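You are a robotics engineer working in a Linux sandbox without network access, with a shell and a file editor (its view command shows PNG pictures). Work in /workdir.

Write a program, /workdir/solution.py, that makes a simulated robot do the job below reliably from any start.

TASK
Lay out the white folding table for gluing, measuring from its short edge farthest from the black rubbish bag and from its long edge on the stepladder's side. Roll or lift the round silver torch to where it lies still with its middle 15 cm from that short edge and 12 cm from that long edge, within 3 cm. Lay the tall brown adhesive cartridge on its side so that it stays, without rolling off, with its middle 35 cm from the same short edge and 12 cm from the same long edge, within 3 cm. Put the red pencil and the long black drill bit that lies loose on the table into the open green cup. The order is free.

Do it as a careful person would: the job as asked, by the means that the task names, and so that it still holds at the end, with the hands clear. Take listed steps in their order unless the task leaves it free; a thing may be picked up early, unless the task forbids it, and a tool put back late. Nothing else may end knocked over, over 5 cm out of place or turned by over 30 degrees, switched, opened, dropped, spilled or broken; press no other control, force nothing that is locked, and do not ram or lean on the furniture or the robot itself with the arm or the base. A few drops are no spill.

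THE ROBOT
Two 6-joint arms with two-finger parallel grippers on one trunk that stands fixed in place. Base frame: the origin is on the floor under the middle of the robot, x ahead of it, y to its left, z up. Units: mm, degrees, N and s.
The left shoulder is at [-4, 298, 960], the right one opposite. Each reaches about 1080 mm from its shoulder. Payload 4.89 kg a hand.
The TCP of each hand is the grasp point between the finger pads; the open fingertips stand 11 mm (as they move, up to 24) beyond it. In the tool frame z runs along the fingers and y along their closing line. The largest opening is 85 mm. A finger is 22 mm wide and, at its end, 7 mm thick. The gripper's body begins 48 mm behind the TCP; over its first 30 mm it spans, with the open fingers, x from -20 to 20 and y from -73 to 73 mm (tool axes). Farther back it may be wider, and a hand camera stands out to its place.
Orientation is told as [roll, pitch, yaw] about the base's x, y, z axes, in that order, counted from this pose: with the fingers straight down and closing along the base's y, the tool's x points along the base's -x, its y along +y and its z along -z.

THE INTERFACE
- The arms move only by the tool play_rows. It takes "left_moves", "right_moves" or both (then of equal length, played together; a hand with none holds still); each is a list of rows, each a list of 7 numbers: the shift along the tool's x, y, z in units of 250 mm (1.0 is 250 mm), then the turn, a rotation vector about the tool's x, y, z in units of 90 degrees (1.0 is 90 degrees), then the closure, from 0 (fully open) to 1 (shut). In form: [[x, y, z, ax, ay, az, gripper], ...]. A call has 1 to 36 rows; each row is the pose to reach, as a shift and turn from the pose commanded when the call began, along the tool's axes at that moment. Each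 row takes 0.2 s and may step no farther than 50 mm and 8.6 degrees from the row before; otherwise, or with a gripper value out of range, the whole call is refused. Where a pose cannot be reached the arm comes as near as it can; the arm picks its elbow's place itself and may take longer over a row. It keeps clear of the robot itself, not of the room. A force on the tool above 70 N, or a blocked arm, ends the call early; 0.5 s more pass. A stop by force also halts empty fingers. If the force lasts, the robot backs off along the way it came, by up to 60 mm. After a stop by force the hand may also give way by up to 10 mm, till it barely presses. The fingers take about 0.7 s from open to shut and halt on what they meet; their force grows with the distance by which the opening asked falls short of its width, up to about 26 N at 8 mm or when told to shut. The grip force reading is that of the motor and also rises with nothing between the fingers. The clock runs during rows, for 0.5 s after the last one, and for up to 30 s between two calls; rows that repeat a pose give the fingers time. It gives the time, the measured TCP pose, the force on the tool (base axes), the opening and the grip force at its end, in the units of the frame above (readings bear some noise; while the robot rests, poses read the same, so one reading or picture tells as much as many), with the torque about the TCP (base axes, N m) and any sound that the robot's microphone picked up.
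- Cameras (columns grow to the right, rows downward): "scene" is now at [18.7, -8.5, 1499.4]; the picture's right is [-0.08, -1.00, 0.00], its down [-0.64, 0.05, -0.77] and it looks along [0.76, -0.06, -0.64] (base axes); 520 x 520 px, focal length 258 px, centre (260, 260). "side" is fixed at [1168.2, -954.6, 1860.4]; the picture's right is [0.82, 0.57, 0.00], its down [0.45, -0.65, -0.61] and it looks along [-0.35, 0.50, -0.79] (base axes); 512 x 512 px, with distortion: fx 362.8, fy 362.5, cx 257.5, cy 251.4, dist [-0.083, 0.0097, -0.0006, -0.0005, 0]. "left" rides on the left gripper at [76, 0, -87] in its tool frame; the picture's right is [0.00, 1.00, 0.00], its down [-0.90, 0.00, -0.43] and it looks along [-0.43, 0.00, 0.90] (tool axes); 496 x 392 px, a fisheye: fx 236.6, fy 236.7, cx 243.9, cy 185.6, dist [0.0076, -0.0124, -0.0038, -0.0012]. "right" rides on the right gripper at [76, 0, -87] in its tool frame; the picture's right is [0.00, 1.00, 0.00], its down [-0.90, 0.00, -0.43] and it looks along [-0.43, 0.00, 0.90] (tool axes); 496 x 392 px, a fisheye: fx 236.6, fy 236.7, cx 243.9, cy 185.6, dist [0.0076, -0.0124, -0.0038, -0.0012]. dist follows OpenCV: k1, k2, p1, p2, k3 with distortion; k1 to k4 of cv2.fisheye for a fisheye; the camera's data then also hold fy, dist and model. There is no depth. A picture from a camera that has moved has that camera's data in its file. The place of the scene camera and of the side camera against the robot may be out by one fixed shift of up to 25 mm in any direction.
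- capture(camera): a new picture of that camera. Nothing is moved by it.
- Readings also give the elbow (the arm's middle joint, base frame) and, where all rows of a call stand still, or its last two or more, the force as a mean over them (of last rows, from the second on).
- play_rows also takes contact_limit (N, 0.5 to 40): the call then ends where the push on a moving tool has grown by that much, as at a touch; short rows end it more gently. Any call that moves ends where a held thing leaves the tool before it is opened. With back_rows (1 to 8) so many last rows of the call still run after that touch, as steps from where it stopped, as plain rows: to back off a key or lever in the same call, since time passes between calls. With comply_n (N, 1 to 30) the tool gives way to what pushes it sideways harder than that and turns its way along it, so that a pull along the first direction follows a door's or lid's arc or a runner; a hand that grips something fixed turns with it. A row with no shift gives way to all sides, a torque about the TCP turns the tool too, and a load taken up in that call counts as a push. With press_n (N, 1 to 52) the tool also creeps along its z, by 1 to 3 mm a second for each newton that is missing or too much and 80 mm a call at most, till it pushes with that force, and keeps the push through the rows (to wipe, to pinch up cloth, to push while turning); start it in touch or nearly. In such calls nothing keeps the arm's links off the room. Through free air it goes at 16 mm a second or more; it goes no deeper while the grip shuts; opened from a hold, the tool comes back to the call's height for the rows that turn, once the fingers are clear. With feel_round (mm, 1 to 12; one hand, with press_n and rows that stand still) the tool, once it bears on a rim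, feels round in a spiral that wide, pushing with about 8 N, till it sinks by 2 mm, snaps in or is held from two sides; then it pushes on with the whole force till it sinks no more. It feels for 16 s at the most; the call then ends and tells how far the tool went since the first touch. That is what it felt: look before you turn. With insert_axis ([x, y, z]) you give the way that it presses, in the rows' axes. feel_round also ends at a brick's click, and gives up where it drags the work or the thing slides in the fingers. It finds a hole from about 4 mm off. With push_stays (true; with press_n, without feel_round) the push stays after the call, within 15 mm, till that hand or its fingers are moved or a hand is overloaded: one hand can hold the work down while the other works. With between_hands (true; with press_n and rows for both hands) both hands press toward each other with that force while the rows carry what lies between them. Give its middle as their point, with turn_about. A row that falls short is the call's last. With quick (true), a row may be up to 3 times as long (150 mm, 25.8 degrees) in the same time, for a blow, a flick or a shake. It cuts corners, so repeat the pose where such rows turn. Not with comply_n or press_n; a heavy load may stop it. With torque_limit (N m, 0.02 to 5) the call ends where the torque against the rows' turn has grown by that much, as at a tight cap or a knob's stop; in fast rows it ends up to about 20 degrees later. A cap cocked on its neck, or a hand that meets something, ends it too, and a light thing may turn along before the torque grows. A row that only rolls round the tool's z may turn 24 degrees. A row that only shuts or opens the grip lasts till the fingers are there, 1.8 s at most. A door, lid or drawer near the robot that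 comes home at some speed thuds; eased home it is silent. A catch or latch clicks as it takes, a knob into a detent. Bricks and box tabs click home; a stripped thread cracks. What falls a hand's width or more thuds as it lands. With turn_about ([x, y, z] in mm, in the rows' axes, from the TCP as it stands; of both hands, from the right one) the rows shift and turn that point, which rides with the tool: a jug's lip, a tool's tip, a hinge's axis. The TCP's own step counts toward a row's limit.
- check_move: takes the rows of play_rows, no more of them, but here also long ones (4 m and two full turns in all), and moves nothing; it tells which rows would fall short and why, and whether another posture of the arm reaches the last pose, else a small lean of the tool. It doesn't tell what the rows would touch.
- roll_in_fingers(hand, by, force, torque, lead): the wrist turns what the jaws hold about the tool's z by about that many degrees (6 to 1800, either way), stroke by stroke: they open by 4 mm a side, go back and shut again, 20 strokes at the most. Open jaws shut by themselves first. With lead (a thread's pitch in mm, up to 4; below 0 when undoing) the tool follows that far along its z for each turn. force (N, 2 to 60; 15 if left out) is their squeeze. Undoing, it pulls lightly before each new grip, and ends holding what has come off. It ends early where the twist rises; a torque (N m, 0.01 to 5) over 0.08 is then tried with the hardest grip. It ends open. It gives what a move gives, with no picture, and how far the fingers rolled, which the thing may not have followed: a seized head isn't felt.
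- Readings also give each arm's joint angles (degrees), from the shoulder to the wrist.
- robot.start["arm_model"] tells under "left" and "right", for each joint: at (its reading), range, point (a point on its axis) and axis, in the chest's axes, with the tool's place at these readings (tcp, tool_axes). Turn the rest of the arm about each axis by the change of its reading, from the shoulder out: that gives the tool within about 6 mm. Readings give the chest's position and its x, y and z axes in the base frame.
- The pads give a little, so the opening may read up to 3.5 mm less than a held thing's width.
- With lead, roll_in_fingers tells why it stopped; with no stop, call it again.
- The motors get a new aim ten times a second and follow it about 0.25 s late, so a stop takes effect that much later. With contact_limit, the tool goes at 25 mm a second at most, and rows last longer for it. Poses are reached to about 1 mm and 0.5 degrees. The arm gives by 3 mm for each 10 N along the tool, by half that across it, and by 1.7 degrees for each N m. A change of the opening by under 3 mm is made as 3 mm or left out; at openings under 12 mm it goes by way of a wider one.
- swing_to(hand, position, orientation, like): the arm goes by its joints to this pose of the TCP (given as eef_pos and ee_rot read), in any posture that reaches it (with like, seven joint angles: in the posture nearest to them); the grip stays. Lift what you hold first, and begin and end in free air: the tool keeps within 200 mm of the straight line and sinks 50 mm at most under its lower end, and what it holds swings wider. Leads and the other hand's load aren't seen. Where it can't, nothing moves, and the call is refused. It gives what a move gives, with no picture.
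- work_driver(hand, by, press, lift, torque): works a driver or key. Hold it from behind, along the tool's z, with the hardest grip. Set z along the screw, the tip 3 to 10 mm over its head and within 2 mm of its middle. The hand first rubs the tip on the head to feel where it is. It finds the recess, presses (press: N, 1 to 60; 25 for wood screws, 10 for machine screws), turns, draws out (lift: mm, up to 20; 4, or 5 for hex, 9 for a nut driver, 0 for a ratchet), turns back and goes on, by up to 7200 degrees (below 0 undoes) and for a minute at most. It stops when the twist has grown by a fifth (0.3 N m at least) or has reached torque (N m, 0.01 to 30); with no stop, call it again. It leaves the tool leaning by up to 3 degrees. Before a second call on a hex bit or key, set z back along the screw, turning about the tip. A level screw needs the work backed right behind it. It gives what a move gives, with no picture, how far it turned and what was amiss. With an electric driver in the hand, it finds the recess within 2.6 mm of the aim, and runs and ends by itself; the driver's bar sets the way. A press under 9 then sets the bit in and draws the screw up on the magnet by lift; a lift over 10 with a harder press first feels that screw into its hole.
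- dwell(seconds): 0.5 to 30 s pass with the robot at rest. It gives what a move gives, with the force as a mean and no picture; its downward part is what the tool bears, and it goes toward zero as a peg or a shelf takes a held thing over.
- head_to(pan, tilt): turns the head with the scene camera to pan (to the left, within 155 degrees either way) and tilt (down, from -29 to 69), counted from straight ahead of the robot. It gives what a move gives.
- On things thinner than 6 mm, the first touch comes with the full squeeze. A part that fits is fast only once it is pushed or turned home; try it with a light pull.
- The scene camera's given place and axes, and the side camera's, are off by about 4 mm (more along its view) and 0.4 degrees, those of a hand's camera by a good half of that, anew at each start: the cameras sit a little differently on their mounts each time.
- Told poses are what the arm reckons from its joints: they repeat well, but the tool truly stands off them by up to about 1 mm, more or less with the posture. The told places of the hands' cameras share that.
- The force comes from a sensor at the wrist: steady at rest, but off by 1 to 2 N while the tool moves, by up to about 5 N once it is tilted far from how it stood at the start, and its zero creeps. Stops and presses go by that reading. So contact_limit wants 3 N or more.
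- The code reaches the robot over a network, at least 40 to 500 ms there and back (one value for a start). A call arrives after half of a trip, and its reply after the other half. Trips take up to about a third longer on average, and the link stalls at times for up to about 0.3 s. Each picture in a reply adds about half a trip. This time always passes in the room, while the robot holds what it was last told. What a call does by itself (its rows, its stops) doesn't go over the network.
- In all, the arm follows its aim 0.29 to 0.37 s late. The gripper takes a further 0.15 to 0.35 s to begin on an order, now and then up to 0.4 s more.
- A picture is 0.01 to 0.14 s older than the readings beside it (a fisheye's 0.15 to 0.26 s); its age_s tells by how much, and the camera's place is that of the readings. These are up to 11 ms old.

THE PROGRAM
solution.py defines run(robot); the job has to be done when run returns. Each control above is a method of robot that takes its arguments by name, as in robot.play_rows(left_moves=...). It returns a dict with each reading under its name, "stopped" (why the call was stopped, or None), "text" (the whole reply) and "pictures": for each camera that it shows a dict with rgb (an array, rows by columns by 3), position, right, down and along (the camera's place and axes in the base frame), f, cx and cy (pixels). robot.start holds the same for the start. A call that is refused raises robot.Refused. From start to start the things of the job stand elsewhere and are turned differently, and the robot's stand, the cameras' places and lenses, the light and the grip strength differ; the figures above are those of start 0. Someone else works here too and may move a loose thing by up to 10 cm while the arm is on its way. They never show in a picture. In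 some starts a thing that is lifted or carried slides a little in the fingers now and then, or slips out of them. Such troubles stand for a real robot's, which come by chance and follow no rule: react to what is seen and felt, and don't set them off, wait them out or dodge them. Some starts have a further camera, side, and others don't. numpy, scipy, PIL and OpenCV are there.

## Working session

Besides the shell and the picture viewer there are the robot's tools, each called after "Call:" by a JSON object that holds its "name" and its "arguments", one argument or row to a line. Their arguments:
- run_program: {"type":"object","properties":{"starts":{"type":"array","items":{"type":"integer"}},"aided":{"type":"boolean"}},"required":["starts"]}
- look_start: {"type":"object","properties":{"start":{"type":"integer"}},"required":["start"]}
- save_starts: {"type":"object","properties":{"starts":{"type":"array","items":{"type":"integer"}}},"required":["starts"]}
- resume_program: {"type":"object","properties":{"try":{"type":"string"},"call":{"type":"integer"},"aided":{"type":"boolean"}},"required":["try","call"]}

Start 0 reads:
clock: 0.0
left_eef_pos: [373.2, 106.6, 1296.8]
left_ee_rot: [0.0, -0.1, 0.0]
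left_wrist_force: [0.0, 0.0, 0.0]
left_wrist_torque: [0.0, 0.0, 0.0]
left_opening: 85.3
left_finger_force: 0.1
left_joint angles: [27.4, -5.1, 0.0, 71.8, 66.7, 90.0, 27.4]
left_elbow: [23.1, 431.2, 1383.0]
right_eef_pos: [490.0, -272.0, 1223.5]
right_ee_rot: [0.1, 0.0, 0.0]
right_wrist_force: [0.0, 0.0, 0.0]
right_wrist_torque: [0.0, 0.0, 0.0]
right_opening: 85.3
right_finger_force: 0.0
right_joint angles: [1.8, -6.5, 0.0, 84.3, 77.7, 89.9, 1.8]
right_elbow: [11.1, -415.0, 1382.0]
chest position: [0.2, -0.2, 960.1]
chest axes: [[1.0, -0.0002, 0.0], [0.0002, 1.0, 0.0], [0.0, 0.0, 1.0]]
head pan, tilt: [-4.7, 40.0]
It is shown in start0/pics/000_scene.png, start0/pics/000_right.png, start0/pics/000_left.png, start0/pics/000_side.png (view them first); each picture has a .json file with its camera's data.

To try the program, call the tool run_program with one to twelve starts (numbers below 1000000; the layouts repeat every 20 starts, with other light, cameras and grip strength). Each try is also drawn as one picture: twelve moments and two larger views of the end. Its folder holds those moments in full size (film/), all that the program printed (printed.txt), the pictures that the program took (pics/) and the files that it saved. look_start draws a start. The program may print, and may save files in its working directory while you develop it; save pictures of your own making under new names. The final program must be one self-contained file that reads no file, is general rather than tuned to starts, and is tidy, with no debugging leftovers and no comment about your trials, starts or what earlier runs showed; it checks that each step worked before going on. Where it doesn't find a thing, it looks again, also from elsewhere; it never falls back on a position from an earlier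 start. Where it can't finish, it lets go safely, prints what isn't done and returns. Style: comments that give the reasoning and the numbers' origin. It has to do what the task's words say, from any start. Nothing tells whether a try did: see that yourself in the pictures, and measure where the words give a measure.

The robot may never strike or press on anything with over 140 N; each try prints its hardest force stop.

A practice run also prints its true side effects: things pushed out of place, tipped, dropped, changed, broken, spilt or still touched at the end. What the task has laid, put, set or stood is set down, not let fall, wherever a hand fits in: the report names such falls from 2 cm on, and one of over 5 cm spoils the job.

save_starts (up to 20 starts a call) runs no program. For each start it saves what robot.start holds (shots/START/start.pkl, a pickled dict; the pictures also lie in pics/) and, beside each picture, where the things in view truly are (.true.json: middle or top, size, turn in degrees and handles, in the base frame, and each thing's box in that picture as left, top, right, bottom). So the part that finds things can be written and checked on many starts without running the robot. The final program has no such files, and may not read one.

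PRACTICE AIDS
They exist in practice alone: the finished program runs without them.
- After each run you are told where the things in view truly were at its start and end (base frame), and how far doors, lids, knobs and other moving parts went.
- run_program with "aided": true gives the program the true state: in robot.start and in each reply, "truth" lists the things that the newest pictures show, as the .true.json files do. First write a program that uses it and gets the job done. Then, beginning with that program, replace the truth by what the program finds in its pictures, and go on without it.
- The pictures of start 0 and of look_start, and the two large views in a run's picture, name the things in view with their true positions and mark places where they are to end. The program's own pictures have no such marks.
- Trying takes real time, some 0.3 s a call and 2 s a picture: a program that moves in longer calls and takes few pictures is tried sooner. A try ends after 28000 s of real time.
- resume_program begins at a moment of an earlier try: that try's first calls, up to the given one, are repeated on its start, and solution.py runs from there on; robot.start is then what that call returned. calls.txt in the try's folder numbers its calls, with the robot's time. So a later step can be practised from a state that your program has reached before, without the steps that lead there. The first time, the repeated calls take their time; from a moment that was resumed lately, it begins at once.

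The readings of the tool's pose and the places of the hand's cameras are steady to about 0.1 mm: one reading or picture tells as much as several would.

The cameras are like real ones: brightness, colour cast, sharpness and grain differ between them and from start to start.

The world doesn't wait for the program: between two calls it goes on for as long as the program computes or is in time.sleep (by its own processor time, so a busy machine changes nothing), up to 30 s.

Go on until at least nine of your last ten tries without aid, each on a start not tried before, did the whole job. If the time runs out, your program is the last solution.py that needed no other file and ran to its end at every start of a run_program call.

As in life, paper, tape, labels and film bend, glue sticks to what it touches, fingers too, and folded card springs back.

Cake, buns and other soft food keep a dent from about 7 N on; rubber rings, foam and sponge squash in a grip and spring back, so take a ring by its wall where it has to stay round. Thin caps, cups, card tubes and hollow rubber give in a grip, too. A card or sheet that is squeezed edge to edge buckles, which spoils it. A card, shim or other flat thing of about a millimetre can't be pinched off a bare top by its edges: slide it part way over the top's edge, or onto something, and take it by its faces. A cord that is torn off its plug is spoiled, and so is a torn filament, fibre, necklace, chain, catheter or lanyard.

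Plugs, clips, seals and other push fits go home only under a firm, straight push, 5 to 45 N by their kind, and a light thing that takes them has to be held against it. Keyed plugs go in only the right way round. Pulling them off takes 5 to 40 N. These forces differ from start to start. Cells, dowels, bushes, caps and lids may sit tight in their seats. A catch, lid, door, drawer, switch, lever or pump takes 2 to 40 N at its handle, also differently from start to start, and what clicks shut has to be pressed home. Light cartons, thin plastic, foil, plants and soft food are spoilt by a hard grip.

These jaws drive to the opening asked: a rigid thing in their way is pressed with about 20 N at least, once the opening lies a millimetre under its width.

```bash
cd /workdir; ls -laR . | head -50; cat start0/pics/*.json; nproc; free -g; python3 -c "import cv2, scipy, numpy; print(cv2.__version__, scipy.__version__, numpy.__version__)"; python3 --version; pip list 2>/dev/null
```

```text
.:
total 16
drwxr-xr-x  4 agent agent 4096 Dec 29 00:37 .
drwxr-xr-x 22 root  root  4096 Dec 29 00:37 ..
drwxr-xr-x  2 agent agent 4096 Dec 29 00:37 pics
drwxr-xr-x  3 agent agent 4096 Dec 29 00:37 start0

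./pics:
total 8
drwxr-xr-x 2 agent agent 4096 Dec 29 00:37 .
drwxr-xr-x 4 agent agent 4096 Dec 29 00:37 ..

./start0:
total 12
drwxr-xr-x 3 agent agent 4096 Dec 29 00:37 .
drwxr-xr-x 4 agent agent 4096 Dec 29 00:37 ..
drwxr-xr-x 2 agent agent 4096 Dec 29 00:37 pics

./start0/pics:
total 1484
drwxr-xr-x 2 agent agent   4096 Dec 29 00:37 .
drwxr-xr-x 3 agent agent   4096 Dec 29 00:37 ..
-rw-r--r-- 1 agent agent    272 Jan  1  1970 000_left.json
-rw-r--r-- 1 agent agent 330668 Jan  1  1970 000_left.png
-rw-r--r-- 1 agent agent    272 Jan  1  1970 000_right.json
-rw-r--r-- 1 agent agent 300639 Jan  1  1970 000_right.png
-rw-r--r-- 1 agent agent    195 Jan  1  1970 000_scene.json
-rw-r--r-- 1 agent agent 379426 Jan  1  1970 000_scene.png
-rw-r--r-- 1 agent agent    275 Jan  1  1970 000_side.json
-rw-r--r-- 1 agent agent 476698 Jan  1  1970 000_side.png
{"position": [297.6, 106.8, 1382.4], "right": [0.0005, 1.0, -0.0005], "down": [0.9024, -0.0002, 0.4309], "along": [0.4309, -0.0007, -0.9024], "f": 236.6, "cx": 243.9, "cy": 185.6, "fy": 236.7, "dist": [0.0076, -0.0124, -0.0038, -0.0012], "model": "fisheye", "age_s": 0.21}{"position": [414.1, -272.6, 1309.9], "right": [0.0007, 1.0, 0.0008], "down": [0.9031, -0.0009, 0.4294], "along": [0.4294, 0.0004, -0.9031], "f": 236.6, "cx": 243.9, "cy": 185.6, "fy": 236.7, "dist": [0.0076, -0.0124, -0.0038, -0.0012], "model": "fisheye", "age_s": 0.225}{"position": [18.7, -8.5, 1499.4], "right": [-0.0817, -0.9967, 0.0], "down": [-0.6406, 0.0525, -0.7661], "along": [0.7635, -0.0626, -0.6428], "f": 258.0, "cx": 260.0, "cy": 260.0, "age_s": 0.121}{"position": [1168.2, -954.6, 1860.4], "right": [0.8221, 0.5693, 0.0], "down": [0.4495, -0.649, -0.6138], "along": [-0.3495, 0.5046, -0.7895], "f": 362.8, "cx": 257.5, "cy": 251.4, "fy": 362.5, "dist":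 [-0.083, 0.0097, -0.0006, -0.0005, 0], "model": "radial", "age_s": 0.115}2
               total        used        free      shared  buff/cache   available
Mem:               3           0           3           0           0           3
Swap:              0           0           0
4.12.0 1.16.1 2.3.5
Python 3.13.15
```

View /workdir/start0/pics/000_scene.png

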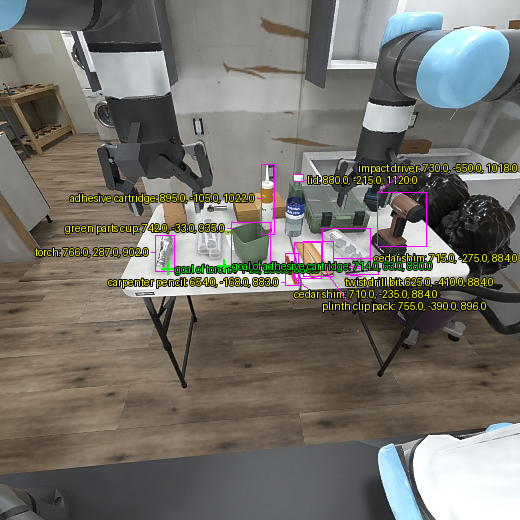

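View /workdir/start0/pics/000_right.png

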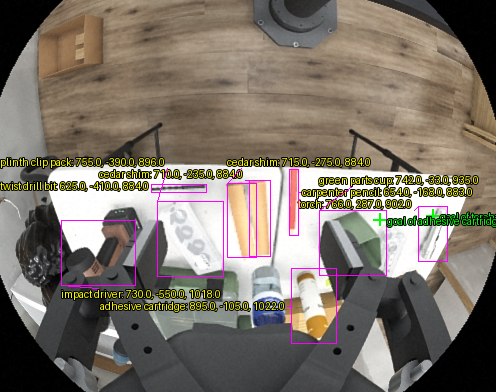

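View /workdir/start0/pics/000_left.png

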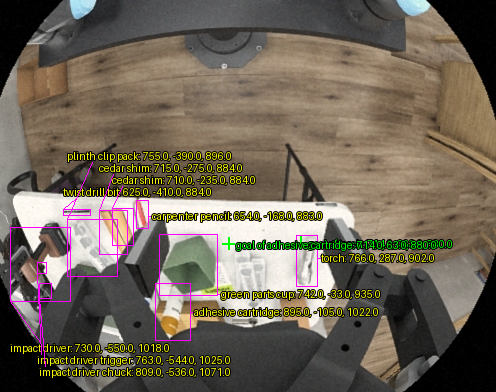

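View /workdir/start0/pics/000_side.png

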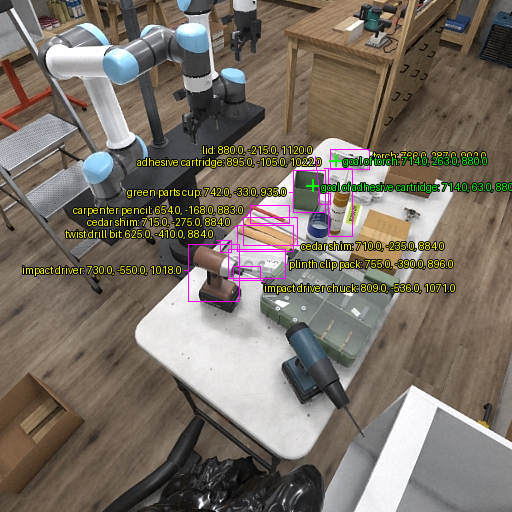

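Call:
{"name": "save_starts", "arguments": {
  "starts": [0,1,2,3,4,5,6,7,8,9,10,11,12,13,14,15,16,17,18,19]
}}

```text
shots/0: start.pkl, pics/000_scene.true.json, pics/000_right.true.json, pics/000_left.true.json, pics/000_side.true.json
shots/1: start.pkl, pics/000_scene.true.json, pics/000_right.true.json, pics/000_left.true.json, pics/000_side.true.json
shots/2: start.pkl, pics/000_scene.true.json, pics/000_right.true.json, pics/000_left.true.json, pics/000_side.true.json
shots/3: start.pkl, pics/000_scene.true.json, pics/000_right.true.json, pics/000_left.true.json, pics/000_side.true.json
shots/4: start.pkl, pics/000_scene.true.json, pics/000_right.true.json, pics/000_left.true.json, pics/000_side.true.json
shots/5: start.pkl, pics/000_scene.true.json, pics/000_right.true.json, pics/000_left.true.json, pics/000_side.true.json
shots/6: start.pkl, pics/000_scene.true.json, pics/000_right.true.json, pics/000_left.true.json, pics/000_side.true.json
shots/7: start.pkl, pics/000_scene.true.json, pics/000_right.true.json, pics/000_left.true.json, pics/000_side.true.json
shots/8: start.pkl, pics/000_scene.true.json, pics/000_right.true.json, pics/000_left.true.json, pics/000_side.true.json
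shots/9: start.pkl, pics/000_scene.true.json, pics/000_right.true.json, pics/000_left.true.json, pics/000_side.true.json
shots/10: start.pkl, pics/000_scene.true.json, pics/000_right.true.json, pics/000_left.true.json, pics/000_side.true.json
shots/11: start.pkl, pics/000_scene.true.json, pics/000_right.true.json, pics/000_left.true.json, pics/000_side.true.json
shots/12: start.pkl, pics/000_scene.true.json, pics/000_right.true.json, pics/000_left.true.json, pics/000_side.true.json
shots/13: start.pkl, pics/000_scene.true.json, pics/000_right.true.json, pics/000_left.true.json, pics/000_side.true.json
shots/14: start.pkl, pics/000_scene.true.json, pics/000_right.true.json, pics/000_left.true.json, pics/000_side.true.json
shots/15: start.pkl, pics/000_scene.true.json, pics/000_right.true.json, pics/000_left.true.json, pics/000_side.true.json
shots/16: start.pkl, pics/000_scene.true.json, pics/000_right.true.json, pics/000_left.true.json, pics/000_side.true.json
shots/17: start.pkl, pics/000_scene.true.json, pics/000_right.true.json, pics/000_left.true.json, pics/000_side.true.json
shots/18: start.pkl, pics/000_scene.true.json, pics/000_right.true.json, pics/000_left.true.json, pics/000_side.true.json
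shots/19: start.pkl, pics/000_scene.true.json, pics/000_right.true.json, pics/000_left.true.json, pics/000_side.true.json
```

```bash
cd /workdir; ls shots/0 shots/0/pics; cat shots/0/pics/000_scene.true.json; echo; cat shots/0/pics/000_side.true.json; python3 -c "
import pickle
d=pickle.load(open('shots/0/start.pkl','rb'))
for k,v in d.items():
    if k=='pictures':
        for c,p in v.items(): print(c,{a:(b if a!='rgb' else b.shape) for a,b in p.items()})
    else: print(k,repr(v))
"
```

```text
shots/0:
pics
start.pkl

shots/0/pics:
000_left.json
000_left.png
000_left.true.json
000_right.json
000_right.png
000_right.true.json
000_scene.json
000_scene.png
000_scene.true.json
000_side.json
000_side.png
000_side.true.json
{"time_s": 0.0, "things": [{"name": "torch", "centre": [766.0, 287.0, 902.0], "size": [167.0, 44.0, 44.0], "yaw": 0.0, "tilt": 0, "foot_top_z": [880.0, 924.0], "handles": [[743.0, 286.0, 898.0]], "box": [155, 235, 174, 271]}, {"name": "folding table", "top": [894.0, -200.0, 880.0], "size": [1147.0, 540.0], "yaw": -90.0}, {"name": "adhesive cartridge", "centre": [895.0, -105.0, 1022.0], "size": [48.0, 48.0, 285.0], "yaw": -74.0, "tilt": 0, "foot_top_z": [880.0, 1165.0], "box": [261, 164, 274, 234]}, {"name": "carpenter pencil", "centre": [654.0, -168.0, 883.0], "size": [145.0, 14.0, 7.0], "yaw": 4.0, "tilt": 0, "foot_top_z": [880.0, 887.0], "box": [285, 253, 298, 285]}, {"name": "green parts cup", "centre": [742.0, -33.0, 935.0], "size": [105.0, 105.0, 110.0], "yaw": -156.0, "tilt": 0, "foot_top_z": [880.0, 990.0], "box": [231, 222, 270, 266]}, {"name": "twist drill bit", "centre": [625.0, -410.0, 884.0], "size": [120.0, 8.0, 8.0], "yaw": -86.0, "tilt": 0, "foot_top_z": [880.0, 888.0], "box": [345, 268, 378, 274]}, {"name": "cedar shim", "centre": [710.0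, -235.0, 884.0], "size": [200.0, 34.0, 9.0], "yaw": 6.0, "tilt": 0, "foot_top_z": [880.0, 889.0], "box": [294, 242, 321, 278]}, {"name": "cedar shim", "centre": [715.0, -275.0, 884.0], "size": [200.0, 34.0, 9.0], "yaw": 9.0, "tilt": 0, "foot_top_z": [880.0, 889.0], "box": [303, 241, 333, 276]}, {"name": "lid", "centre": [880.0, -215.0, 1120.0], "size": [33.0, 33.0, 13.0], "yaw": -115.0, "tilt": 0, "foot_top_z": [1113.0, 1126.0], "box": [293, 174, 303, 181]}, {"name": "impact driver", "centre": [730.0, -550.0, 1018.0], "size": [124.0, 62.0, 164.0], "yaw": 10.0, "tilt": 180, "foot_top_z": [936.0, 1100.0], "handles": [[728.0, -550.0, 998.0]], "box": [377, 192, 426, 246]}, {"name": "impact driver trigger", "centre": [763.0, -544.0, 1025.0], "handles": [[771.0, -543.0, 1026.0]], "moves": "slides", "axis": [-0.98, -0.17, 0.0], "now": -0.0, "shut_open": [0.0, 8.0]}, {"name": "plinth clip pack", "centre": [755.0, -390.0, 896.0], "size": [190.0, 70.0, 32.0], "yaw": 22.0, "tilt": 0, "foot_top_z": [880.0, 912.0], "box": [322, 228, 370, 266]}, {"name": "impact driver chuck", "centre": [809.0, -536.0, 1071.0], "moves": "turns", "axis": [0.98, 0.17, 0.0], "pivot": [794.0, -539.0, 1071.0], "now": 0.0, "shut_open": [0.0, 360.0]}]}
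{"time_s": 0.0, "things": [{"name": "torch", "centre": [766.0, 287.0, 902.0], "size": [167.0, 44.0, 44.0], "yaw": 0.0, "tilt": 0, "foot_top_z": [880.0, 924.0], "handles": [[743.0, 286.0, 898.0]], "box": [330, 149, 369, 169]}, {"name": "folding table", "top": [894.0, -200.0, 880.0], "size": [1147.0, 540.0], "yaw": -90.0}, {"name": "adhesive cartridge", "centre": [895.0, -105.0, 1022.0], "size": [48.0, 48.0, 285.0], "yaw": -74.0, "tilt": 0, "foot_top_z": [880.0, 1165.0], "box": [328, 168, 352, 236]}, {"name": "carpenter pencil", "centre": [654.0, -168.0, 883.0], "size": [145.0, 14.0, 7.0], "yaw": 4.0, "tilt": 0, "foot_top_z": [880.0, 887.0], "box": [250, 205, 289, 223]}, {"name": "green parts cup", "centre": [742.0, -33.0, 935.0], "size": [105.0, 105.0, 110.0], "yaw": -156.0, "tilt": 0, "foot_top_z": [880.0, 990.0], "box": [293, 170, 325, 212]}, {"name": "twist drill bit", "centre": [625.0, -410.0, 884.0], "size": [120.0, 8.0, 8.0], "yaw": -86.0, "tilt": 0, "foot_top_z": [880.0, 888.0], "box": [220, 240, 231, 252]}, {"name": "cedar shim", "centre": [710.0, -235.0, 884.0], "size": [200.0, 34.0, 9.0], "yaw": 6.0, "tilt": 0, "foot_top_z": [880.0, 889.0], "box": [243, 217, 297, 245]}, {"name": "cedar shim", "centre": [715.0, -275.0, 884.0], "size": [200.0, 34.0, 9.0], "yaw": 9.0, "tilt": 0, "foot_top_z": [880.0, 889.0], "box": [237, 225, 293, 251]}, {"name": "lid", "centre": [880.0, -215.0, 1120.0], "size": [33.0, 33.0, 13.0], "yaw": -115.0, "tilt": 0, "foot_top_z": [1113.0, 1126.0], "box": [319, 193, 330, 204]}, {"name": "impact driver", "centre": [730.0, -550.0, 1018.0], "size": [124.0, 62.0, 164.0], "yaw": 10.0, "tilt": 180, "foot_top_z": [936.0, 1100.0], "handles": [[728.0, -550.0, 998.0]], "box": [188, 244, 239, 301]}, {"name": "impact driver trigger", "centre": [763.0, -544.0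, 1025.0], "handles": [[771.0, -543.0, 1026.0]], "moves": "slides", "axis": [-0.98, -0.17, 0.0], "now": -0.0, "shut_open": [0.0, 8.0]}, {"name": "plinth clip pack", "centre": [755.0, -390.0, 896.0], "size": [190.0, 70.0, 32.0], "yaw": 22.0, "tilt": 0, "foot_top_z": [880.0, 912.0], "box": [228, 249, 285, 278]}, {"name": "impact driver chuck", "centre": [809.0, -536.0, 1071.0], "moves": "turns", "axis": [0.98, 0.17, 0.0], "pivot": [794.0, -539.0, 1071.0], "now": 0.0, "shut_open": [0.0, 360.0], "box": [233, 266, 260, 280]}]}stopped None
text 'clock: 0.0\nleft_eef_pos: [373.2, 106.6, 1296.8]\nleft_ee_rot: [0.0, -0.1, 0.0]\nleft_wrist_force: [0.0, 0.0, 0.0]\nleft_wrist_torque: [0.0, 0.0, 0.0]\nleft_opening: 85.3\nleft_finger_force: 0.1\nleft_joint angles: [27.4, -5.1, 0.0, 71.8, 66.7, 90.0, 27.4]\nleft_elbow: [23.1, 431.2, 1383.0]\nright_eef_pos: [490.0, -272.0, 1223.5]\nright_ee_rot: [0.1, 0.0, 0.0]\nright_wrist_force: [0.0, 0.0, 0.0]\nright_wrist_torque: [0.0, 0.0, 0.0]\nright_opening: 85.3\nright_finger_force: 0.0\nright_joint angles: [1.8, -6.5, 0.0, 84.3, 77.7, 89.9, 1.8]\nright_elbow: [11.1, -415.0, 1382.0]\nchest position: [0.2, -0.2, 960.1]\nchest axes: [[1.0, -0.0002, 0.0], [0.0002, 1.0, 0.0], [0.0, 0.0, 1.0]]\nhead pan, tilt: [-4.7, 40.0]'
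clock 0.0
left_eef_pos [373.2, 106.6, 1296.8]
left_ee_rot [0.0, -0.1, 0.0]
left_wrist_force [0.0, 0.0, 0.0]
left_wrist_torque [0.0, 0.0, 0.0]
left_opening 85.3
left_finger_force 0.1
left_joint angles [27.4, -5.1, 0.0, 71.8, 66.7, 90.0, 27.4]
left_elbow [23.1, 431.2, 1383.0]
right_eef_pos [490.0, -272.0, 1223.5]
right_ee_rot [0.1, 0.0, 0.0]
right_wrist_force [0.0, 0.0, 0.0]
right_wrist_torque [0.0, 0.0, 0.0]
right_opening 85.3
right_finger_force 0.0
right_joint angles [1.8, -6.5, 0.0, 84.3, 77.7, 89.9, 1.8]
right_elbow [11.1, -415.0, 1382.0]
chest position [0.2, -0.2, 960.1]
chest axes [[1.0, -0.0002, 0.0], [0.0002, 1.0, 0.0], [0.0, 0.0, 1.0]]
head pan, tilt [-4.7, 40.0]
scene {'position': array([  18.7,   -8.5, 1499.4]), 'right': array([-0.0817, -0.9967,  0.    ]), 'down': array([-0.6406,  0.0525, -0.7661]), 'along': array([ 0.7635, -0.0626, -0.6428]), 'f': 258.0, 'cx': 260.0, 'cy': 260.0, 'age_s': 0.121, 'rgb': (520, 520, 3)}
right {'position': array([ 414.1, -272.6, 1309.9]), 'right': array([7.e-04, 1.e+00, 8.e-04]), 'down': array([ 9.031e-01, -9.000e-04,  4.294e-01]), 'along': array([ 4.294e-01,  4.000e-04, -9.031e-01]), 'f': 236.6, 'cx': 243.9, 'cy': 185.6, 'fy': 236.7, 'dist': array([ 0.0076, -0.0124, -0.0038, -0.0012]), 'model': 'fisheye', 'age_s': 0.225, 'rgb': (392, 496, 3)}
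left {'position': array([ 297.6,  106.8, 1382.4]), 'right': array([ 5.e-04,  1.e+00, -5.e-04]), 'down': array([ 9.024e-01, -2.000e-04,  4.309e-01]), 'along': array([ 4.309e-01, -7.000e-04, -9.024e-01]), 'f': 236.6, 'cx': 243.9, 'cy': 185.6, 'fy': 236.7, 'dist': array([ 0.0076, -0.0124, -0.0038, -0.0012]), 'model': 'fisheye', 'age_s': 0.21, 'rgb': (392, 496, 3)}
side {'position': array([1168.2, -954.6, 1860.4]), 'right': array([0.8221, 0.5693, 0.    ]), 'down': array([ 0.4495, -0.649 , -0.6138]), 'along': array([-0.3495,  0.5046, -0.7895]), 'f': 362.8, 'cx': 257.5, 'cy': 251.4, 'fy': 362.5, 'dist': array([-0.083 ,  0.0097, -0.0006, -0.0005,  0.    ]), 'model': 'radial', 'age_s': 0.115, 'rgb': (512, 512, 3)}
arm_model {'left': {'at': [27.41, -5.12, 0.0, 71.76, 66.7, 90.0, 27.4], 'range': [[-170.0, 170.0], [-95.0, 112.0], [0.0, 0.0], [2.0, 164.0], [-66.0, 273.0], [-170.0, 170.0], [-175.0, 175.0]], 'point': [[60.0, 420.0, 0.0], [-3.5, 297.5, 0.0], [-3.5, 297.5, 0.0], [23.1, 431.2, 423.3], [342.6, 265.6, 578.7], [284.1, 152.8, 578.7], [373.0, 106.7, 478.8]], 'axis': [[0.0, 0.0, -1.0], [0.4604, 0.8877, 0.0], [0.0, 0.0, 0.0], [0.4604, 0.8877, 0.0], [-0.4604, -0.8877, 0.0], [0.8877, -0.4604, 0.001], [-0.0009, 0.0004, 1.0]], 'slides': [False, False, False, False, False, False, False], 'tcp': [373.1, 106.7, 336.8], 'tool_axes': [[-1.0, 0.0002, -0.0009], [0.0002, 1.0, -0.0004], [0.0009, -0.0004, -1.0]]}, 'right': {'at': [1.81, -6.54, 0.0, 84.26, 77.69, 89.94, 1.84], 'range': [[-170.0, 170.0], [-95.0, 112.0], [0.0, 0.0], [2.0, 164.0], [-66.0, 273.0], [-170.0, 170.0], [-175.0, 175.0]], 'point': [[60.0, -420.0, 0.0], [55.7, -282.1, 0.0], [55.7, -282.1, 0.0], [11.4, -414.5, 422.2], [394.2, -402.5, 505.6], [390.2, -275.5, 505.6], [490.1, -272.3, 405.6]], 'axis': [[0.0, 0.0, 1.0], [-0.0315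, 0.9995, 0.0], [0.0, 0.0, 0.0], [-0.0315, 0.9995, 0.0], [0.0315, -0.9995, 0.0], [-0.9995, -0.0315, 0.0006], [-0.0006, 0.001, -1.0]], 'slides': [False, False, False, False, False, False, False], 'tcp': [490.0, -272.1, 263.5], 'tool_axes': [[-1.0, 0.0006, 0.0006], [0.0006, 1.0, 0.001], [-0.0006, 0.001, -1.0]]}}
```

```bash
cd /workdir; cat > summ.py <<'E'
import pickle, json, glob, sys
for s in sorted(int(p.split('/')[1]) for p in glob.glob('shots/*')):
    d=pickle.load(open(f'shots/{s}/start.pkl','rb'))
    th={}
    for f in glob.glob(f'shots/{s}/pics/*.true.json'):
        for t in json.load(open(f))['things']:
            key=t['name']+str(t.get('centre',t.get('top')))
            th[key]=t
    print('==',s,list(d['pictures']),'L',d['left_eef_pos'],d['left_ee_rot'],'R',d['right_eef_pos'],d['right_ee_rot'],d['chest position'],d['head pan, tilt'], d['pictures']['scene']['position'], d['pictures']['scene']['f'],d['pictures']['left']['f'])
    for k,t in sorted(th.items()):
        if 'size' in t: print('    ',t['name'],t.get('centre',t.get('top')),t['size'],t['yaw'],t.get('tilt'))
E
python3 summ.py
```

```text
== 0 ['scene', 'right', 'left', 'side'] L [373.2, 106.6, 1296.8] [0.0, -0.1, 0.0] R [490.0, -272.0, 1223.5] [0.1, 0.0, 0.0] [0.2, -0.2, 960.1] [-4.7, 40.0] [  18.7   -8.5 1499.4] 258.0 236.6
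     adhesive cartridge [895.0, -105.0, 1022.0] [48.0, 48.0, 285.0] -74.0 0
     carpenter pencil [654.0, -168.0, 883.0] [145.0, 14.0, 7.0] 4.0 0
     cedar shim [710.0, -235.0, 884.0] [200.0, 34.0, 9.0] 6.0 0
     cedar shim [715.0, -275.0, 884.0] [200.0, 34.0, 9.0] 9.0 0
     folding table [894.0, -200.0, 880.0] [1147.0, 540.0] -90.0 None
     green parts cup [742.0, -33.0, 935.0] [105.0, 105.0, 110.0] -156.0 0
     impact driver [730.0, -550.0, 1018.0] [124.0, 62.0, 164.0] 10.0 180
     lid [880.0, -215.0, 1120.0] [33.0, 33.0, 13.0] -115.0 0
     plinth clip pack [755.0, -390.0, 896.0] [190.0, 70.0, 32.0] 22.0 0
     torch [766.0, 287.0, 902.0] [167.0, 44.0, 44.0] 0.0 0
     twist drill bit [625.0, -410.0, 884.0] [120.0, 8.0, 8.0] -86.0 0
== 1 ['scene', 'right', 'left', 'side'] L [446.2, 159.6, 1230.6] [-0.1, -0.1, 0.0] R [358.8, -147.2, 1301.8] [0.2, 0.1, 0.0] [0.0, 0.2, 960.0] [-3.3, 25.3] [  29.5   -6.7 1527.9] 198.3 236.6
     adhesive cartridge [877.0, -115.0, 1022.0] [48.0, 48.0, 285.0] -135.0 0
     carpenter pencil [628.0, -19.0, 883.0] [145.0, 14.0, 7.0] -105.0 0
     folding table [894.0, -200.0, 880.0] [1147.0, 540.0] -90.0 None
     green parts cup [729.0, -50.0, 935.0] [105.0, 105.0, 110.0] 92.0 0
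     torch [743.0, 338.0, 902.0] [167.0, 44.0, 44.0] 0.0 0
     twist drill bit [618.0, -449.0, 884.0] [120.0, 8.0, 8.0] 97.0 0
== 2 ['scene', 'right', 'left', 'side'] L [450.4, 149.0, 1214.3] [-0.1, 0.0, 0.0] R [452.8, -143.4, 1221.2] [0.0, -0.2, 0.0] [0.1, -0.0, 960.0] [-6.1, 35.9] [  22.2  -11.6 1507.2] 212.6 236.6
     adhesive cartridge [817.0, -9.0, 1022.0] [48.0, 48.0, 285.0] 176.0 0
     cam fitting [610.0, 70.0, 890.0] [15.0, 15.0, 12.0] 2.0 0
     cam fitting [612.0, 39.0, 890.0] [15.0, 15.0, 12.0] 7.0 0
     carpenter pencil [688.0, -64.0, 883.0] [145.0, 14.0, 7.0] -20.0 0
     cedar shim [660.0, -135.0, 884.0] [200.0, 34.0, 9.0] 6.0 0
     cedar shim [665.0, -175.0, 884.0] [200.0, 34.0, 9.0] 9.0 0
     green parts cup [596.0, 53.0, 935.0] [105.0, 105.0, 110.0] 5.0 0
     impact driver [680.0, -450.0, 1018.0] [124.0, 62.0, 164.0] 10.0 180
     lid [830.0, -115.0, 1120.0] [33.0, 33.0, 13.0] -115.0 0
     plinth clip pack [705.0, -290.0, 896.0] [190.0, 70.0, 32.0] 22.0 0
     torch [698.0, 420.0, 902.0] [167.0, 44.0, 44.0] 0.0 0
     twist drill bit [573.0, -425.0, 884.0] [120.0, 8.0, 8.0] 61.0 0
     water bottle [830.0, -115.0, 1001.0] [72.0, 72.0, 243.0] -115.0 0
== 3 ['scene', 'right', 'left', 'side'] L [435.9, 186.6, 1234.8] [-0.1, 0.0, 0.0] R [516.7, -302.2, 1241.0] [0.0, 0.0, 0.0] [-0.0, -0.1, 960.0] [-11.8, 39.7] [  17.2  -21.7 1500. ] 201.3 236.6
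     adhesive cartridge [850.0, -101.0, 1022.0] [48.0, 48.0, 285.0] -164.0 0
     carpenter pencil [688.0, -164.0, 883.0] [145.0, 14.0, 7.0] -20.0 0
     cedar shim [660.0, -235.0, 884.0] [200.0, 34.0, 9.0] 6.0 0
     cedar shim [665.0, -275.0, 884.0] [200.0, 34.0, 9.0] 9.0 0
     green parts cup [685.0, 1.0, 935.0] [105.0, 105.0, 110.0] 180.0 0
     impact driver [680.0, -550.0, 1018.0] [124.0, 62.0, 164.0] 10.0 180
     lid [830.0, -215.0, 1120.0] [33.0, 33.0, 13.0] -115.0 0
     plinth clip pack [705.0, -390.0, 896.0] [190.0, 70.0, 32.0] 22.0 0
     torch [668.0, 228.0, 902.0] [167.0, 44.0, 44.0] 0.0 0
     twist drill bit [566.0, -447.0, 884.0] [120.0, 8.0, 8.0] 101.0 0
     water bottle [830.0, -215.0, 1001.0] [72.0, 72.0, 243.0] -115.0 0
== 4 ['scene', 'right', 'left', 'side'] L [421.7, 217.0, 1253.2] [0.0, 0.0, 0.0] R [358.7, -147.1, 1301.5] [0.2, 0.1, 0.0] [0.0, -0.0, 960.0] [-11.2, 39.9] [  17.2  -20.4 1499.7] 264.3 236.6
     adhesive cartridge [778.0, -111.0, 1022.0] [48.0, 48.0, 285.0] 115.0 0
     carpenter pencil [641.0, -183.0, 883.0] [145.0, 14.0, 7.0] -176.0 0
     folding table [844.0, -200.0, 880.0] [1147.0, 540.0] -90.0 None
     green parts cup [603.0, 43.0, 935.0] [105.0, 105.0, 110.0] -89.0 0
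     torch [668.0, 360.0, 902.0] [167.0, 44.0, 44.0] 0.0 0
     twist drill bit [575.0, -410.0, 884.0] [120.0, 8.0, 8.0] -86.0 0
== 5 ['scene', 'right', 'left', 'side'] L [360.7, 142.6, 1290.5] [0.0, 0.0, 0.0] R [434.9, -189.5, 1263.4] [0.0, 0.0, 0.0] [-0.1, 0.1, 960.0] [-7.5, 42.1] [  16.   -13.5 1495.6] 201.3 236.6
     adhesive cartridge [918.0, -114.0, 1022.0] [48.0, 48.0, 285.0] 88.0 0
     carpenter pencil [690.0, -177.0, 883.0] [145.0, 14.0, 7.0] 3.0 0
     folding table [894.0, -200.0, 880.0] [1147.0, 540.0] -90.0 None
     green parts cup [689.0, -14.0, 935.0] [105.0, 105.0, 110.0] 86.0 0
     torch [754.0, 258.0, 902.0] [167.0, 44.0, 44.0] 0.0 0
     twist drill bit [625.0, -410.0, 884.0] [120.0, 8.0, 8.0] -86.0 0
== 6 ['scene', 'right', 'left', 'side'] L [454.1, 136.7, 1239.7] [0.0, 0.0, 0.0] R [497.1, -259.2, 1240.9] [0.0, 0.0, 0.0] [-0.0, -0.1, 960.1] [-4.8, 43.1] [  15.6   -8.6 1493.9] 206.9 236.6
     adhesive cartridge [917.0, -102.0, 1022.0] [48.0, 48.0, 285.0] 98.0 0
     carpenter pencil [738.0, -164.0, 883.0] [145.0, 14.0, 7.0] -20.0 0
     cedar shim [710.0, -235.0, 884.0] [200.0, 34.0, 9.0] 6.0 0
     cedar shim [715.0, -275.0, 884.0] [200.0, 34.0, 9.0] 9.0 0
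     folding table [894.0, -200.0, 880.0] [1147.0, 540.0] -90.0 None
     green parts cup [658.0, 25.0, 935.0] [105.0, 105.0, 110.0] -166.0 0
     impact driver [730.0, -550.0, 1018.0] [124.0, 62.0, 164.0] 10.0 180
     lid [880.0, -215.0, 1120.0] [33.0, 33.0, 13.0] -115.0 0
     torch [747.0, 215.0, 902.0] [167.0, 44.0, 44.0] 0.0 0
     twist drill bit [625.0, -410.0, 884.0] [120.0, 8.0, 8.0] -86.0 0
== 7 ['scene', 'right', 'left', 'side'] L [527.0, 294.8, 1225.6] [0.0, -0.1, -0.1] R [372.5, -108.8, 1290.8] [0.0, 0.0, 0.0] [0.0, -0.1, 960.1] [-7.4, 40.3] [  17.9  -13.6 1498.9] 269.5 236.6
     adhesive cartridge [886.0, -62.0, 1022.0] [48.0, 48.0, 285.0] 78.0 0
     carpenter pencil [738.0, -114.0, 883.0] [145.0, 14.0, 7.0] -20.0 0
     folding table [894.0, -150.0, 880.0] [1147.0, 540.0] -90.0 None
     green parts cup [759.0, 43.0, 935.0] [105.0, 105.0, 110.0] -145.0 0
     torch [759.0, 388.0, 902.0] [167.0, 44.0, 44.0] 0.0 0
     twist drill bit [625.0, -360.0, 884.0] [120.0, 8.0, 8.0] -86.0 0
== 8 ['scene', 'right', 'left', 'side'] L [518.5, 213.6, 1213.6] [0.0, 0.0, 0.0] R [447.5, -157.6, 1215.3] [0.0, -0.1, 0.0] [-0.0, 0.1, 960.1] [-2.4, 31.5] [  26.1   -4.7 1515.6] 259.3 236.6
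     adhesive cartridge [890.0, -101.0, 1022.0] [48.0, 48.0, 285.0] 75.0 0
     carpenter pencil [738.0, -164.0, 883.0] [145.0, 14.0, 7.0] -20.0 0
     cedar shim [710.0, -235.0, 884.0] [200.0, 34.0, 9.0] 6.0 0
     cedar shim [715.0, -275.0, 884.0] [200.0, 34.0, 9.0] 9.0 0
     folding table [894.0, -200.0, 880.0] [1147.0, 540.0] -90.0 None
     green parts cup [668.0, -33.0, 935.0] [105.0, 105.0, 110.0] 101.0 0
     lid [880.0, -215.0, 1120.0] [33.0, 33.0, 13.0] -115.0 0
     torch [787.0, 291.0, 902.0] [167.0, 44.0, 44.0] 0.0 0
     twist drill bit [625.0, -410.0, 884.0] [120.0, 8.0, 8.0] -86.0 0
== 9 ['scene', 'right', 'left', 'side'] L [346.0, 175.2, 1303.2] [0.0, 0.0, 0.0] R [450.5, -148.5, 1206.7] [0.1, 0.0, 0.0] [0.1, 0.1, 960.1] [-5.7, 27.3] [  28.2  -11.4 1523.8] 228.8 236.6
     adhesive cartridge [860.0, -14.0, 1022.0] [48.0, 48.0, 285.0] 121.0 0
     carpenter pencil [738.0, -64.0, 883.0] [145.0, 14.0, 7.0] -20.0 0
     cedar shim [710.0, -135.0, 884.0] [200.0, 34.0, 9.0] 6.0 0
     cedar shim [715.0, -175.0, 884.0] [200.0, 34.0, 9.0] 9.0 0
     folding table [894.0, -100.0, 880.0] [1147.0, 540.0] -90.0 None
     green parts cup [732.0, 73.0, 935.0] [105.0, 105.0, 110.0] -141.0 0
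     impact driver [730.0, -450.0, 1018.0] [124.0, 62.0, 164.0] 10.0 180
     lid [880.0, -115.0, 1120.0] [33.0, 33.0, 13.0] -115.0 0
     torch [776.0, 374.0, 902.0] [167.0, 44.0, 44.0] 0.0 0
     twist drill bit [625.0, -310.0, 884.0] [120.0, 8.0, 8.0] -86.0 0
== 10 ['scene', 'right', 'left', 'side'] L [375.1, 100.8, 1305.1] [0.0, 0.0, 0.0] R [468.8, -307.6, 1237.6] [0.0, 0.1, 0.0] [-0.0, 0.2, 960.3] [-11.9, 30.0] [  24.7  -23.3 1518.5] 203.7 236.6
     adhesive cartridge [820.0, -104.0, 1022.0] [48.0, 48.0, 285.0] -165.0 0
     carpenter pencil [693.0, -144.0, 883.0] [145.0, 14.0, 7.0] 39.0 0
     cedar shim [660.0, -235.0, 884.0] [200.0, 34.0, 9.0] 6.0 0
     cedar shim [665.0, -275.0, 884.0] [200.0, 34.0, 9.0] 9.0 0
     folding table [844.0, -200.0, 880.0] [1147.0, 540.0] -90.0 None
     green parts cup [653.0, -5.0, 935.0] [105.0, 105.0, 110.0] 78.0 0
     impact driver [680.0, -550.0, 1018.0] [124.0, 62.0, 164.0] 10.0 180
     lid [830.0, -215.0, 1120.0] [33.0, 33.0, 13.0] -115.0 0
     plinth clip pack [705.0, -390.0, 896.0] [190.0, 70.0, 32.0] 22.0 0
     torch [701.0, 250.0, 902.0] [167.0, 44.0, 44.0] 0.0 0
     twist drill bit [575.0, -410.0, 884.0] [120.0, 8.0, 8.0] -86.0 0
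== 11 ['scene', 'right', 'left', 'side'] L [357.3, 622.6, 1263.8] [0.0, 0.0, 0.0] R [495.3, -262.1, 1240.8] [-0.1, -0.1, -0.1] [-0.0, -0.1, 959.9] [-1.6, 41.1] [  18.    -3.  1497.4] 207.9 236.6
     adhesive cartridge [924.0, -124.0, 1022.0] [48.0, 48.0, 285.0] 107.0 0
     carpenter pencil [738.0, -164.0, 883.0] [145.0, 14.0, 7.0] -20.0 0
     cedar shim [710.0, -235.0, 884.0] [200.0, 34.0, 9.0] 6.0 0
     cedar shim [715.0, -275.0, 884.0] [200.0, 34.0, 9.0] 9.0 0
     folding table [894.0, -200.0, 880.0] [1147.0, 540.0] -90.0 None
     green parts cup [753.0, -28.0, 935.0] [105.0, 105.0, 110.0] -113.0 0
     impact driver [730.0, -550.0, 1018.0] [124.0, 62.0, 164.0] 10.0 180
     lid [880.0, -215.0, 1120.0] [33.0, 33.0, 13.0] -115.0 0
     plinth clip pack [755.0, -390.0, 896.0] [190.0, 70.0, 32.0] 22.0 0
     torch [831.0, 368.0, 902.0] [167.0, 44.0, 44.0] 0.0 0
     twist drill bit [631.0, -447.0, 884.0] [120.0, 8.0, 8.0] 95.0 0
== 12 ['scene', 'right', 'left', 'side'] L [360.0, 144.2, 1269.9] [0.0, 0.0, 0.0] R [499.9, -253.5, 1218.2] [0.0, 0.0, -0.1] [-0.1, 0.1, 959.8] [-5.4, 37.6] [  20.9  -10.  1503.9] 233.6 236.6
     adhesive cartridge [908.0, -101.0, 1022.0] [48.0, 48.0, 285.0] -63.0 0
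     carpenter pencil [780.0, -130.0, 883.0] [145.0, 14.0, 7.0] -177.0 0
     cedar shim [710.0, -235.0, 884.0] [200.0, 34.0, 9.0] 6.0 0
     cedar shim [715.0, -275.0, 884.0] [200.0, 34.0, 9.0] 9.0 0
     folding table [894.0, -200.0, 880.0] [1147.0, 540.0] -90.0 None
     green parts cup [658.0, -33.0, 935.0] [105.0, 105.0, 110.0] 74.0 0
     impact driver [730.0, -550.0, 1018.0] [124.0, 62.0, 164.0] 10.0 180
     lid [880.0, -215.0, 1120.0] [33.0, 33.0, 13.0] -115.0 0
     plinth clip pack [755.0, -390.0, 896.0] [190.0, 70.0, 32.0] 22.0 0
     torch [768.0, 304.0, 902.0] [167.0, 44.0, 44.0] 0.0 0
     twist drill bit [617.0, -500.0, 884.0] [120.0, 8.0, 8.0] 83.0 0
== 13 ['scene', 'right', 'left', 'side'] L [354.5, 157.8, 1295.6] [0.0, 0.0, 0.0] R [451.8, -143.9, 1213.8] [0.0, 0.0, 0.0] [0.1, -0.0, 960.1] [-9.3, 26.1] [  27.8  -18.7 1526.2] 198.0 236.6
     adhesive cartridge [919.0, -55.0, 1022.0] [48.0, 48.0, 285.0] 180.0 0
     carpenter pencil [655.0, -66.0, 883.0] [145.0, 14.0, 7.0] 2.0 0
     cedar shim [710.0, -185.0, 884.0] [200.0, 34.0, 9.0] 6.0 0
     cedar shim [715.0, -225.0, 884.0] [200.0, 34.0, 9.0] 9.0 0
     green parts cup [727.0, 23.0, 935.0] [105.0, 105.0, 110.0] 172.0 0
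     lid [880.0, -165.0, 1120.0] [33.0, 33.0, 13.0] -115.0 0
     torch [777.0, 277.0, 902.0] [167.0, 44.0, 44.0] 0.0 0
     twist drill bit [620.0, -396.0, 884.0] [120.0, 8.0, 8.0] -85.0 0
== 14 ['scene', 'right', 'left', 'side'] L [352.6, 162.6, 1298.3] [0.0, 0.0, 0.0] R [451.5, -145.0, 1238.2] [0.0, 0.0, 0.0] [0.2, -0.1, 960.2] [-10.1, 35.6] [  21.4  -19.1 1507.8] 205.2 236.6
     adhesive cartridge [875.0, -57.0, 1022.0] [48.0, 48.0, 285.0] 33.0 0
     carpenter pencil [602.0, -75.0, 883.0] [145.0, 14.0, 7.0] 5.0 0
     cedar shim [660.0, -185.0, 884.0] [200.0, 34.0, 9.0] 6.0 0
     cedar shim [665.0, -225.0, 884.0] [200.0, 34.0, 9.0] 9.0 0
     green parts cup [669.0, 22.0, 935.0] [105.0, 105.0, 110.0] -176.0 0
     lid [830.0, -165.0, 1120.0] [33.0, 33.0, 13.0] -115.0 0
     torch [759.0, 332.0, 902.0] [167.0, 44.0, 44.0] 0.0 0
     twist drill bit [645.0, -573.0, 884.0] [120.0, 8.0, 8.0] -4.0 0
== 15 ['scene', 'right', 'left', 'side'] L [514.1, 223.3, 1209.4] [0.0, 0.0, 0.0] R [467.7, -308.1, 1253.8] [-0.1, 0.0, 0.0] [-0.1, 0.2, 960.0] [0.8, 35.3] [2.3300e+01 1.5000e+00 1.5082e+03] 211.5 236.6
     adhesive cartridge [920.0, -104.0, 1022.0] [48.0, 48.0, 285.0] 114.0 0
     carpenter pencil [738.0, -164.0, 883.0] [145.0, 14.0, 7.0] -20.0 0
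     cedar shim [710.0, -235.0, 884.0] [200.0, 34.0, 9.0] 6.0 0
     cedar shim [715.0, -275.0, 884.0] [200.0, 34.0, 9.0] 9.0 0
     folding table [894.0, -200.0, 880.0] [1147.0, 540.0] -90.0 None
     green parts cup [707.0, -20.0, 935.0] [105.0, 105.0, 110.0] -72.0 0
     impact driver [730.0, -550.0, 1018.0] [124.0, 62.0, 164.0] 10.0 180
     lid [880.0, -215.0, 1120.0] [33.0, 33.0, 13.0] -115.0 0
     torch [765.0, 259.0, 902.0] [167.0, 44.0, 44.0] 0.0 0
     twist drill bit [625.0, -410.0, 884.0] [120.0, 8.0, 8.0] -86.0 0
== 16 ['scene', 'right', 'left', 'side'] L [447.9, 155.4, 1220.5] [0.0, 0.0, 0.0] R [444.9, -164.9, 1221.8] [0.0, -0.1, 0.0] [-0.0, 0.0, 960.1] [-7.8, 39.0] [  19.1  -14.4 1501.1] 265.8 236.6
     adhesive cartridge [917.0, -52.0, 1022.0] [48.0, 48.0, 285.0] 47.0 0
     carpenter pencil [738.0, -114.0, 883.0] [145.0, 14.0, 7.0] -20.0 0
     cedar shim [710.0, -185.0, 884.0] [200.0, 34.0, 9.0] 6.0 0
     cedar shim [715.0, -225.0, 884.0] [200.0, 34.0, 9.0] 9.0 0
     green parts cup [705.0, -1.0, 935.0] [105.0, 105.0, 110.0] -24.0 0
     lid [880.0, -165.0, 1120.0] [33.0, 33.0, 13.0] -115.0 0
     torch [764.0, 382.0, 902.0] [167.0, 44.0, 44.0] 0.0 0
     twist drill bit [634.0, -551.0, 884.0] [120.0, 8.0, 8.0] 96.0 0
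== 17 ['scene', 'right', 'left', 'side'] L [445.1, 160.8, 1245.6] [-0.1, 0.0, 0.0] R [415.9, -228.1, 1270.9] [0.0, 0.0, 0.0] [-0.0, -0.0, 960.2] [-7.6, 36.8] [  21.1  -14.3 1505.5] 203.1 236.6
     adhesive cartridge [923.0, -53.0, 1022.0] [48.0, 48.0, 285.0] -50.0 0
     carpenter pencil [738.0, -114.0, 883.0] [145.0, 14.0, 7.0] -20.0 0
     folding table [894.0, -150.0, 880.0] [1147.0, 540.0] -90.0 None
     green parts cup [646.0, -12.0, 935.0] [105.0, 105.0, 110.0] 93.0 0
     torch [751.0, 371.0, 902.0] [167.0, 44.0, 44.0] 0.0 0
     twist drill bit [625.0, -360.0, 884.0] [120.0, 8.0, 8.0] -86.0 0
== 18 ['scene', 'right', 'left', 'side'] L [450.3, 148.9, 1214.7] [0.0, 0.0, 0.0] R [445.7, -161.3, 1217.9] [0.0, 0.0, 0.0] [0.2, -0.0, 959.9] [-3.5, 32.0] [  25.6   -6.8 1514.6] 257.1 236.6
     adhesive cartridge [916.0, -91.0, 1022.0] [48.0, 48.0, 285.0] -89.0 0
     carpenter pencil [738.0, -164.0, 883.0] [145.0, 14.0, 7.0] -20.0 0
     cedar shim [710.0, -235.0, 884.0] [200.0, 34.0, 9.0] 6.0 0
     cedar shim [715.0, -275.0, 884.0] [200.0, 34.0, 9.0] 9.0 0
     folding table [894.0, -200.0, 880.0] [1147.0, 540.0] -90.0 None
     green parts cup [641.0, -47.0, 935.0] [105.0, 105.0, 110.0] -89.0 0
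     lid [880.0, -215.0, 1120.0] [33.0, 33.0, 13.0] -115.0 0
     torch [800.0, 291.0, 902.0] [167.0, 44.0, 44.0] 0.0 0
     twist drill bit [625.0, -410.0, 884.0] [120.0, 8.0, 8.0] -86.0 0
== 19 ['scene', 'right', 'left', 'side'] L [349.9, 167.4, 1306.3] [0.1, 0.0, 0.0] R [366.9, -127.9, 1266.6] [0.2, 0.0, -0.2] [0.0, -0.1, 960.1] [-7.7, 30.6] [  25.8  -15.1 1517.3] 217.9 236.6
     adhesive cartridge [813.0, -71.0, 1022.0] [48.0, 48.0, 285.0] 13.0 0
     carpenter pencil [634.0, -111.0, 883.0] [145.0, 14.0, 7.0] -13.0 0
     folding table [844.0, -150.0, 880.0] [1147.0, 540.0] -90.0 None
     green parts cup [646.0, -10.0, 935.0] [105.0, 105.0, 110.0] -100.0 0
     torch [762.0, 333.0, 902.0] [167.0, 44.0, 44.0] 0.0 0
     twist drill bit [582.0, -480.0, 884.0] [120.0, 8.0, 8.0] 76.0 0
```

```bash
cd /workdir; mkdir -p v; cat > mont.py <<'E'
import pickle, sys, numpy as np, cv2
cam=sys.argv[1]; starts=[int(a) for a in sys.argv[3:]]
ims=[]
for s in starts:
    d=pickle.load(open(f'shots/{s}/start.pkl','rb'))
    im=d['pictures'][cam]['rgb'][:,:,::-1].copy()
    cv2.putText(im,str(s),(5,25),0,0.9,(0,255,255),2)
    ims.append(im)
n=3
while len(ims)%n: ims.append(np.zeros_like(ims[0]))
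cv2.imwrite(sys.argv[2],np.vstack([np.hstack(ims[i:i+n]) for i in range(0,len(ims),n)]))
E
python3 mont.py scene v/a.png 0 1 2 3 4 5; python3 - <<'E'
import pickle,cv2
d=pickle.load(open('/workdir/shots/0/start.pkl','rb'))
im=d['pictures']['scene']['rgb'][:,:,::-1]
cv2.imwrite('/workdir/v/b.png',cv2.resize(im[140:320,100:490],None,fx=4,fy=4,interpolation=cv2.INTER_CUBIC))
im=d['pictures']['side']['rgb'][:,:,::-1]
cv2.imwrite('/workdir/v/c.png',cv2.resize(im[120:470,120:470],None,fx=3.5,fy=3.5,interpolation=cv2.INTER_CUBIC))
E
```

```text
(no output)
```

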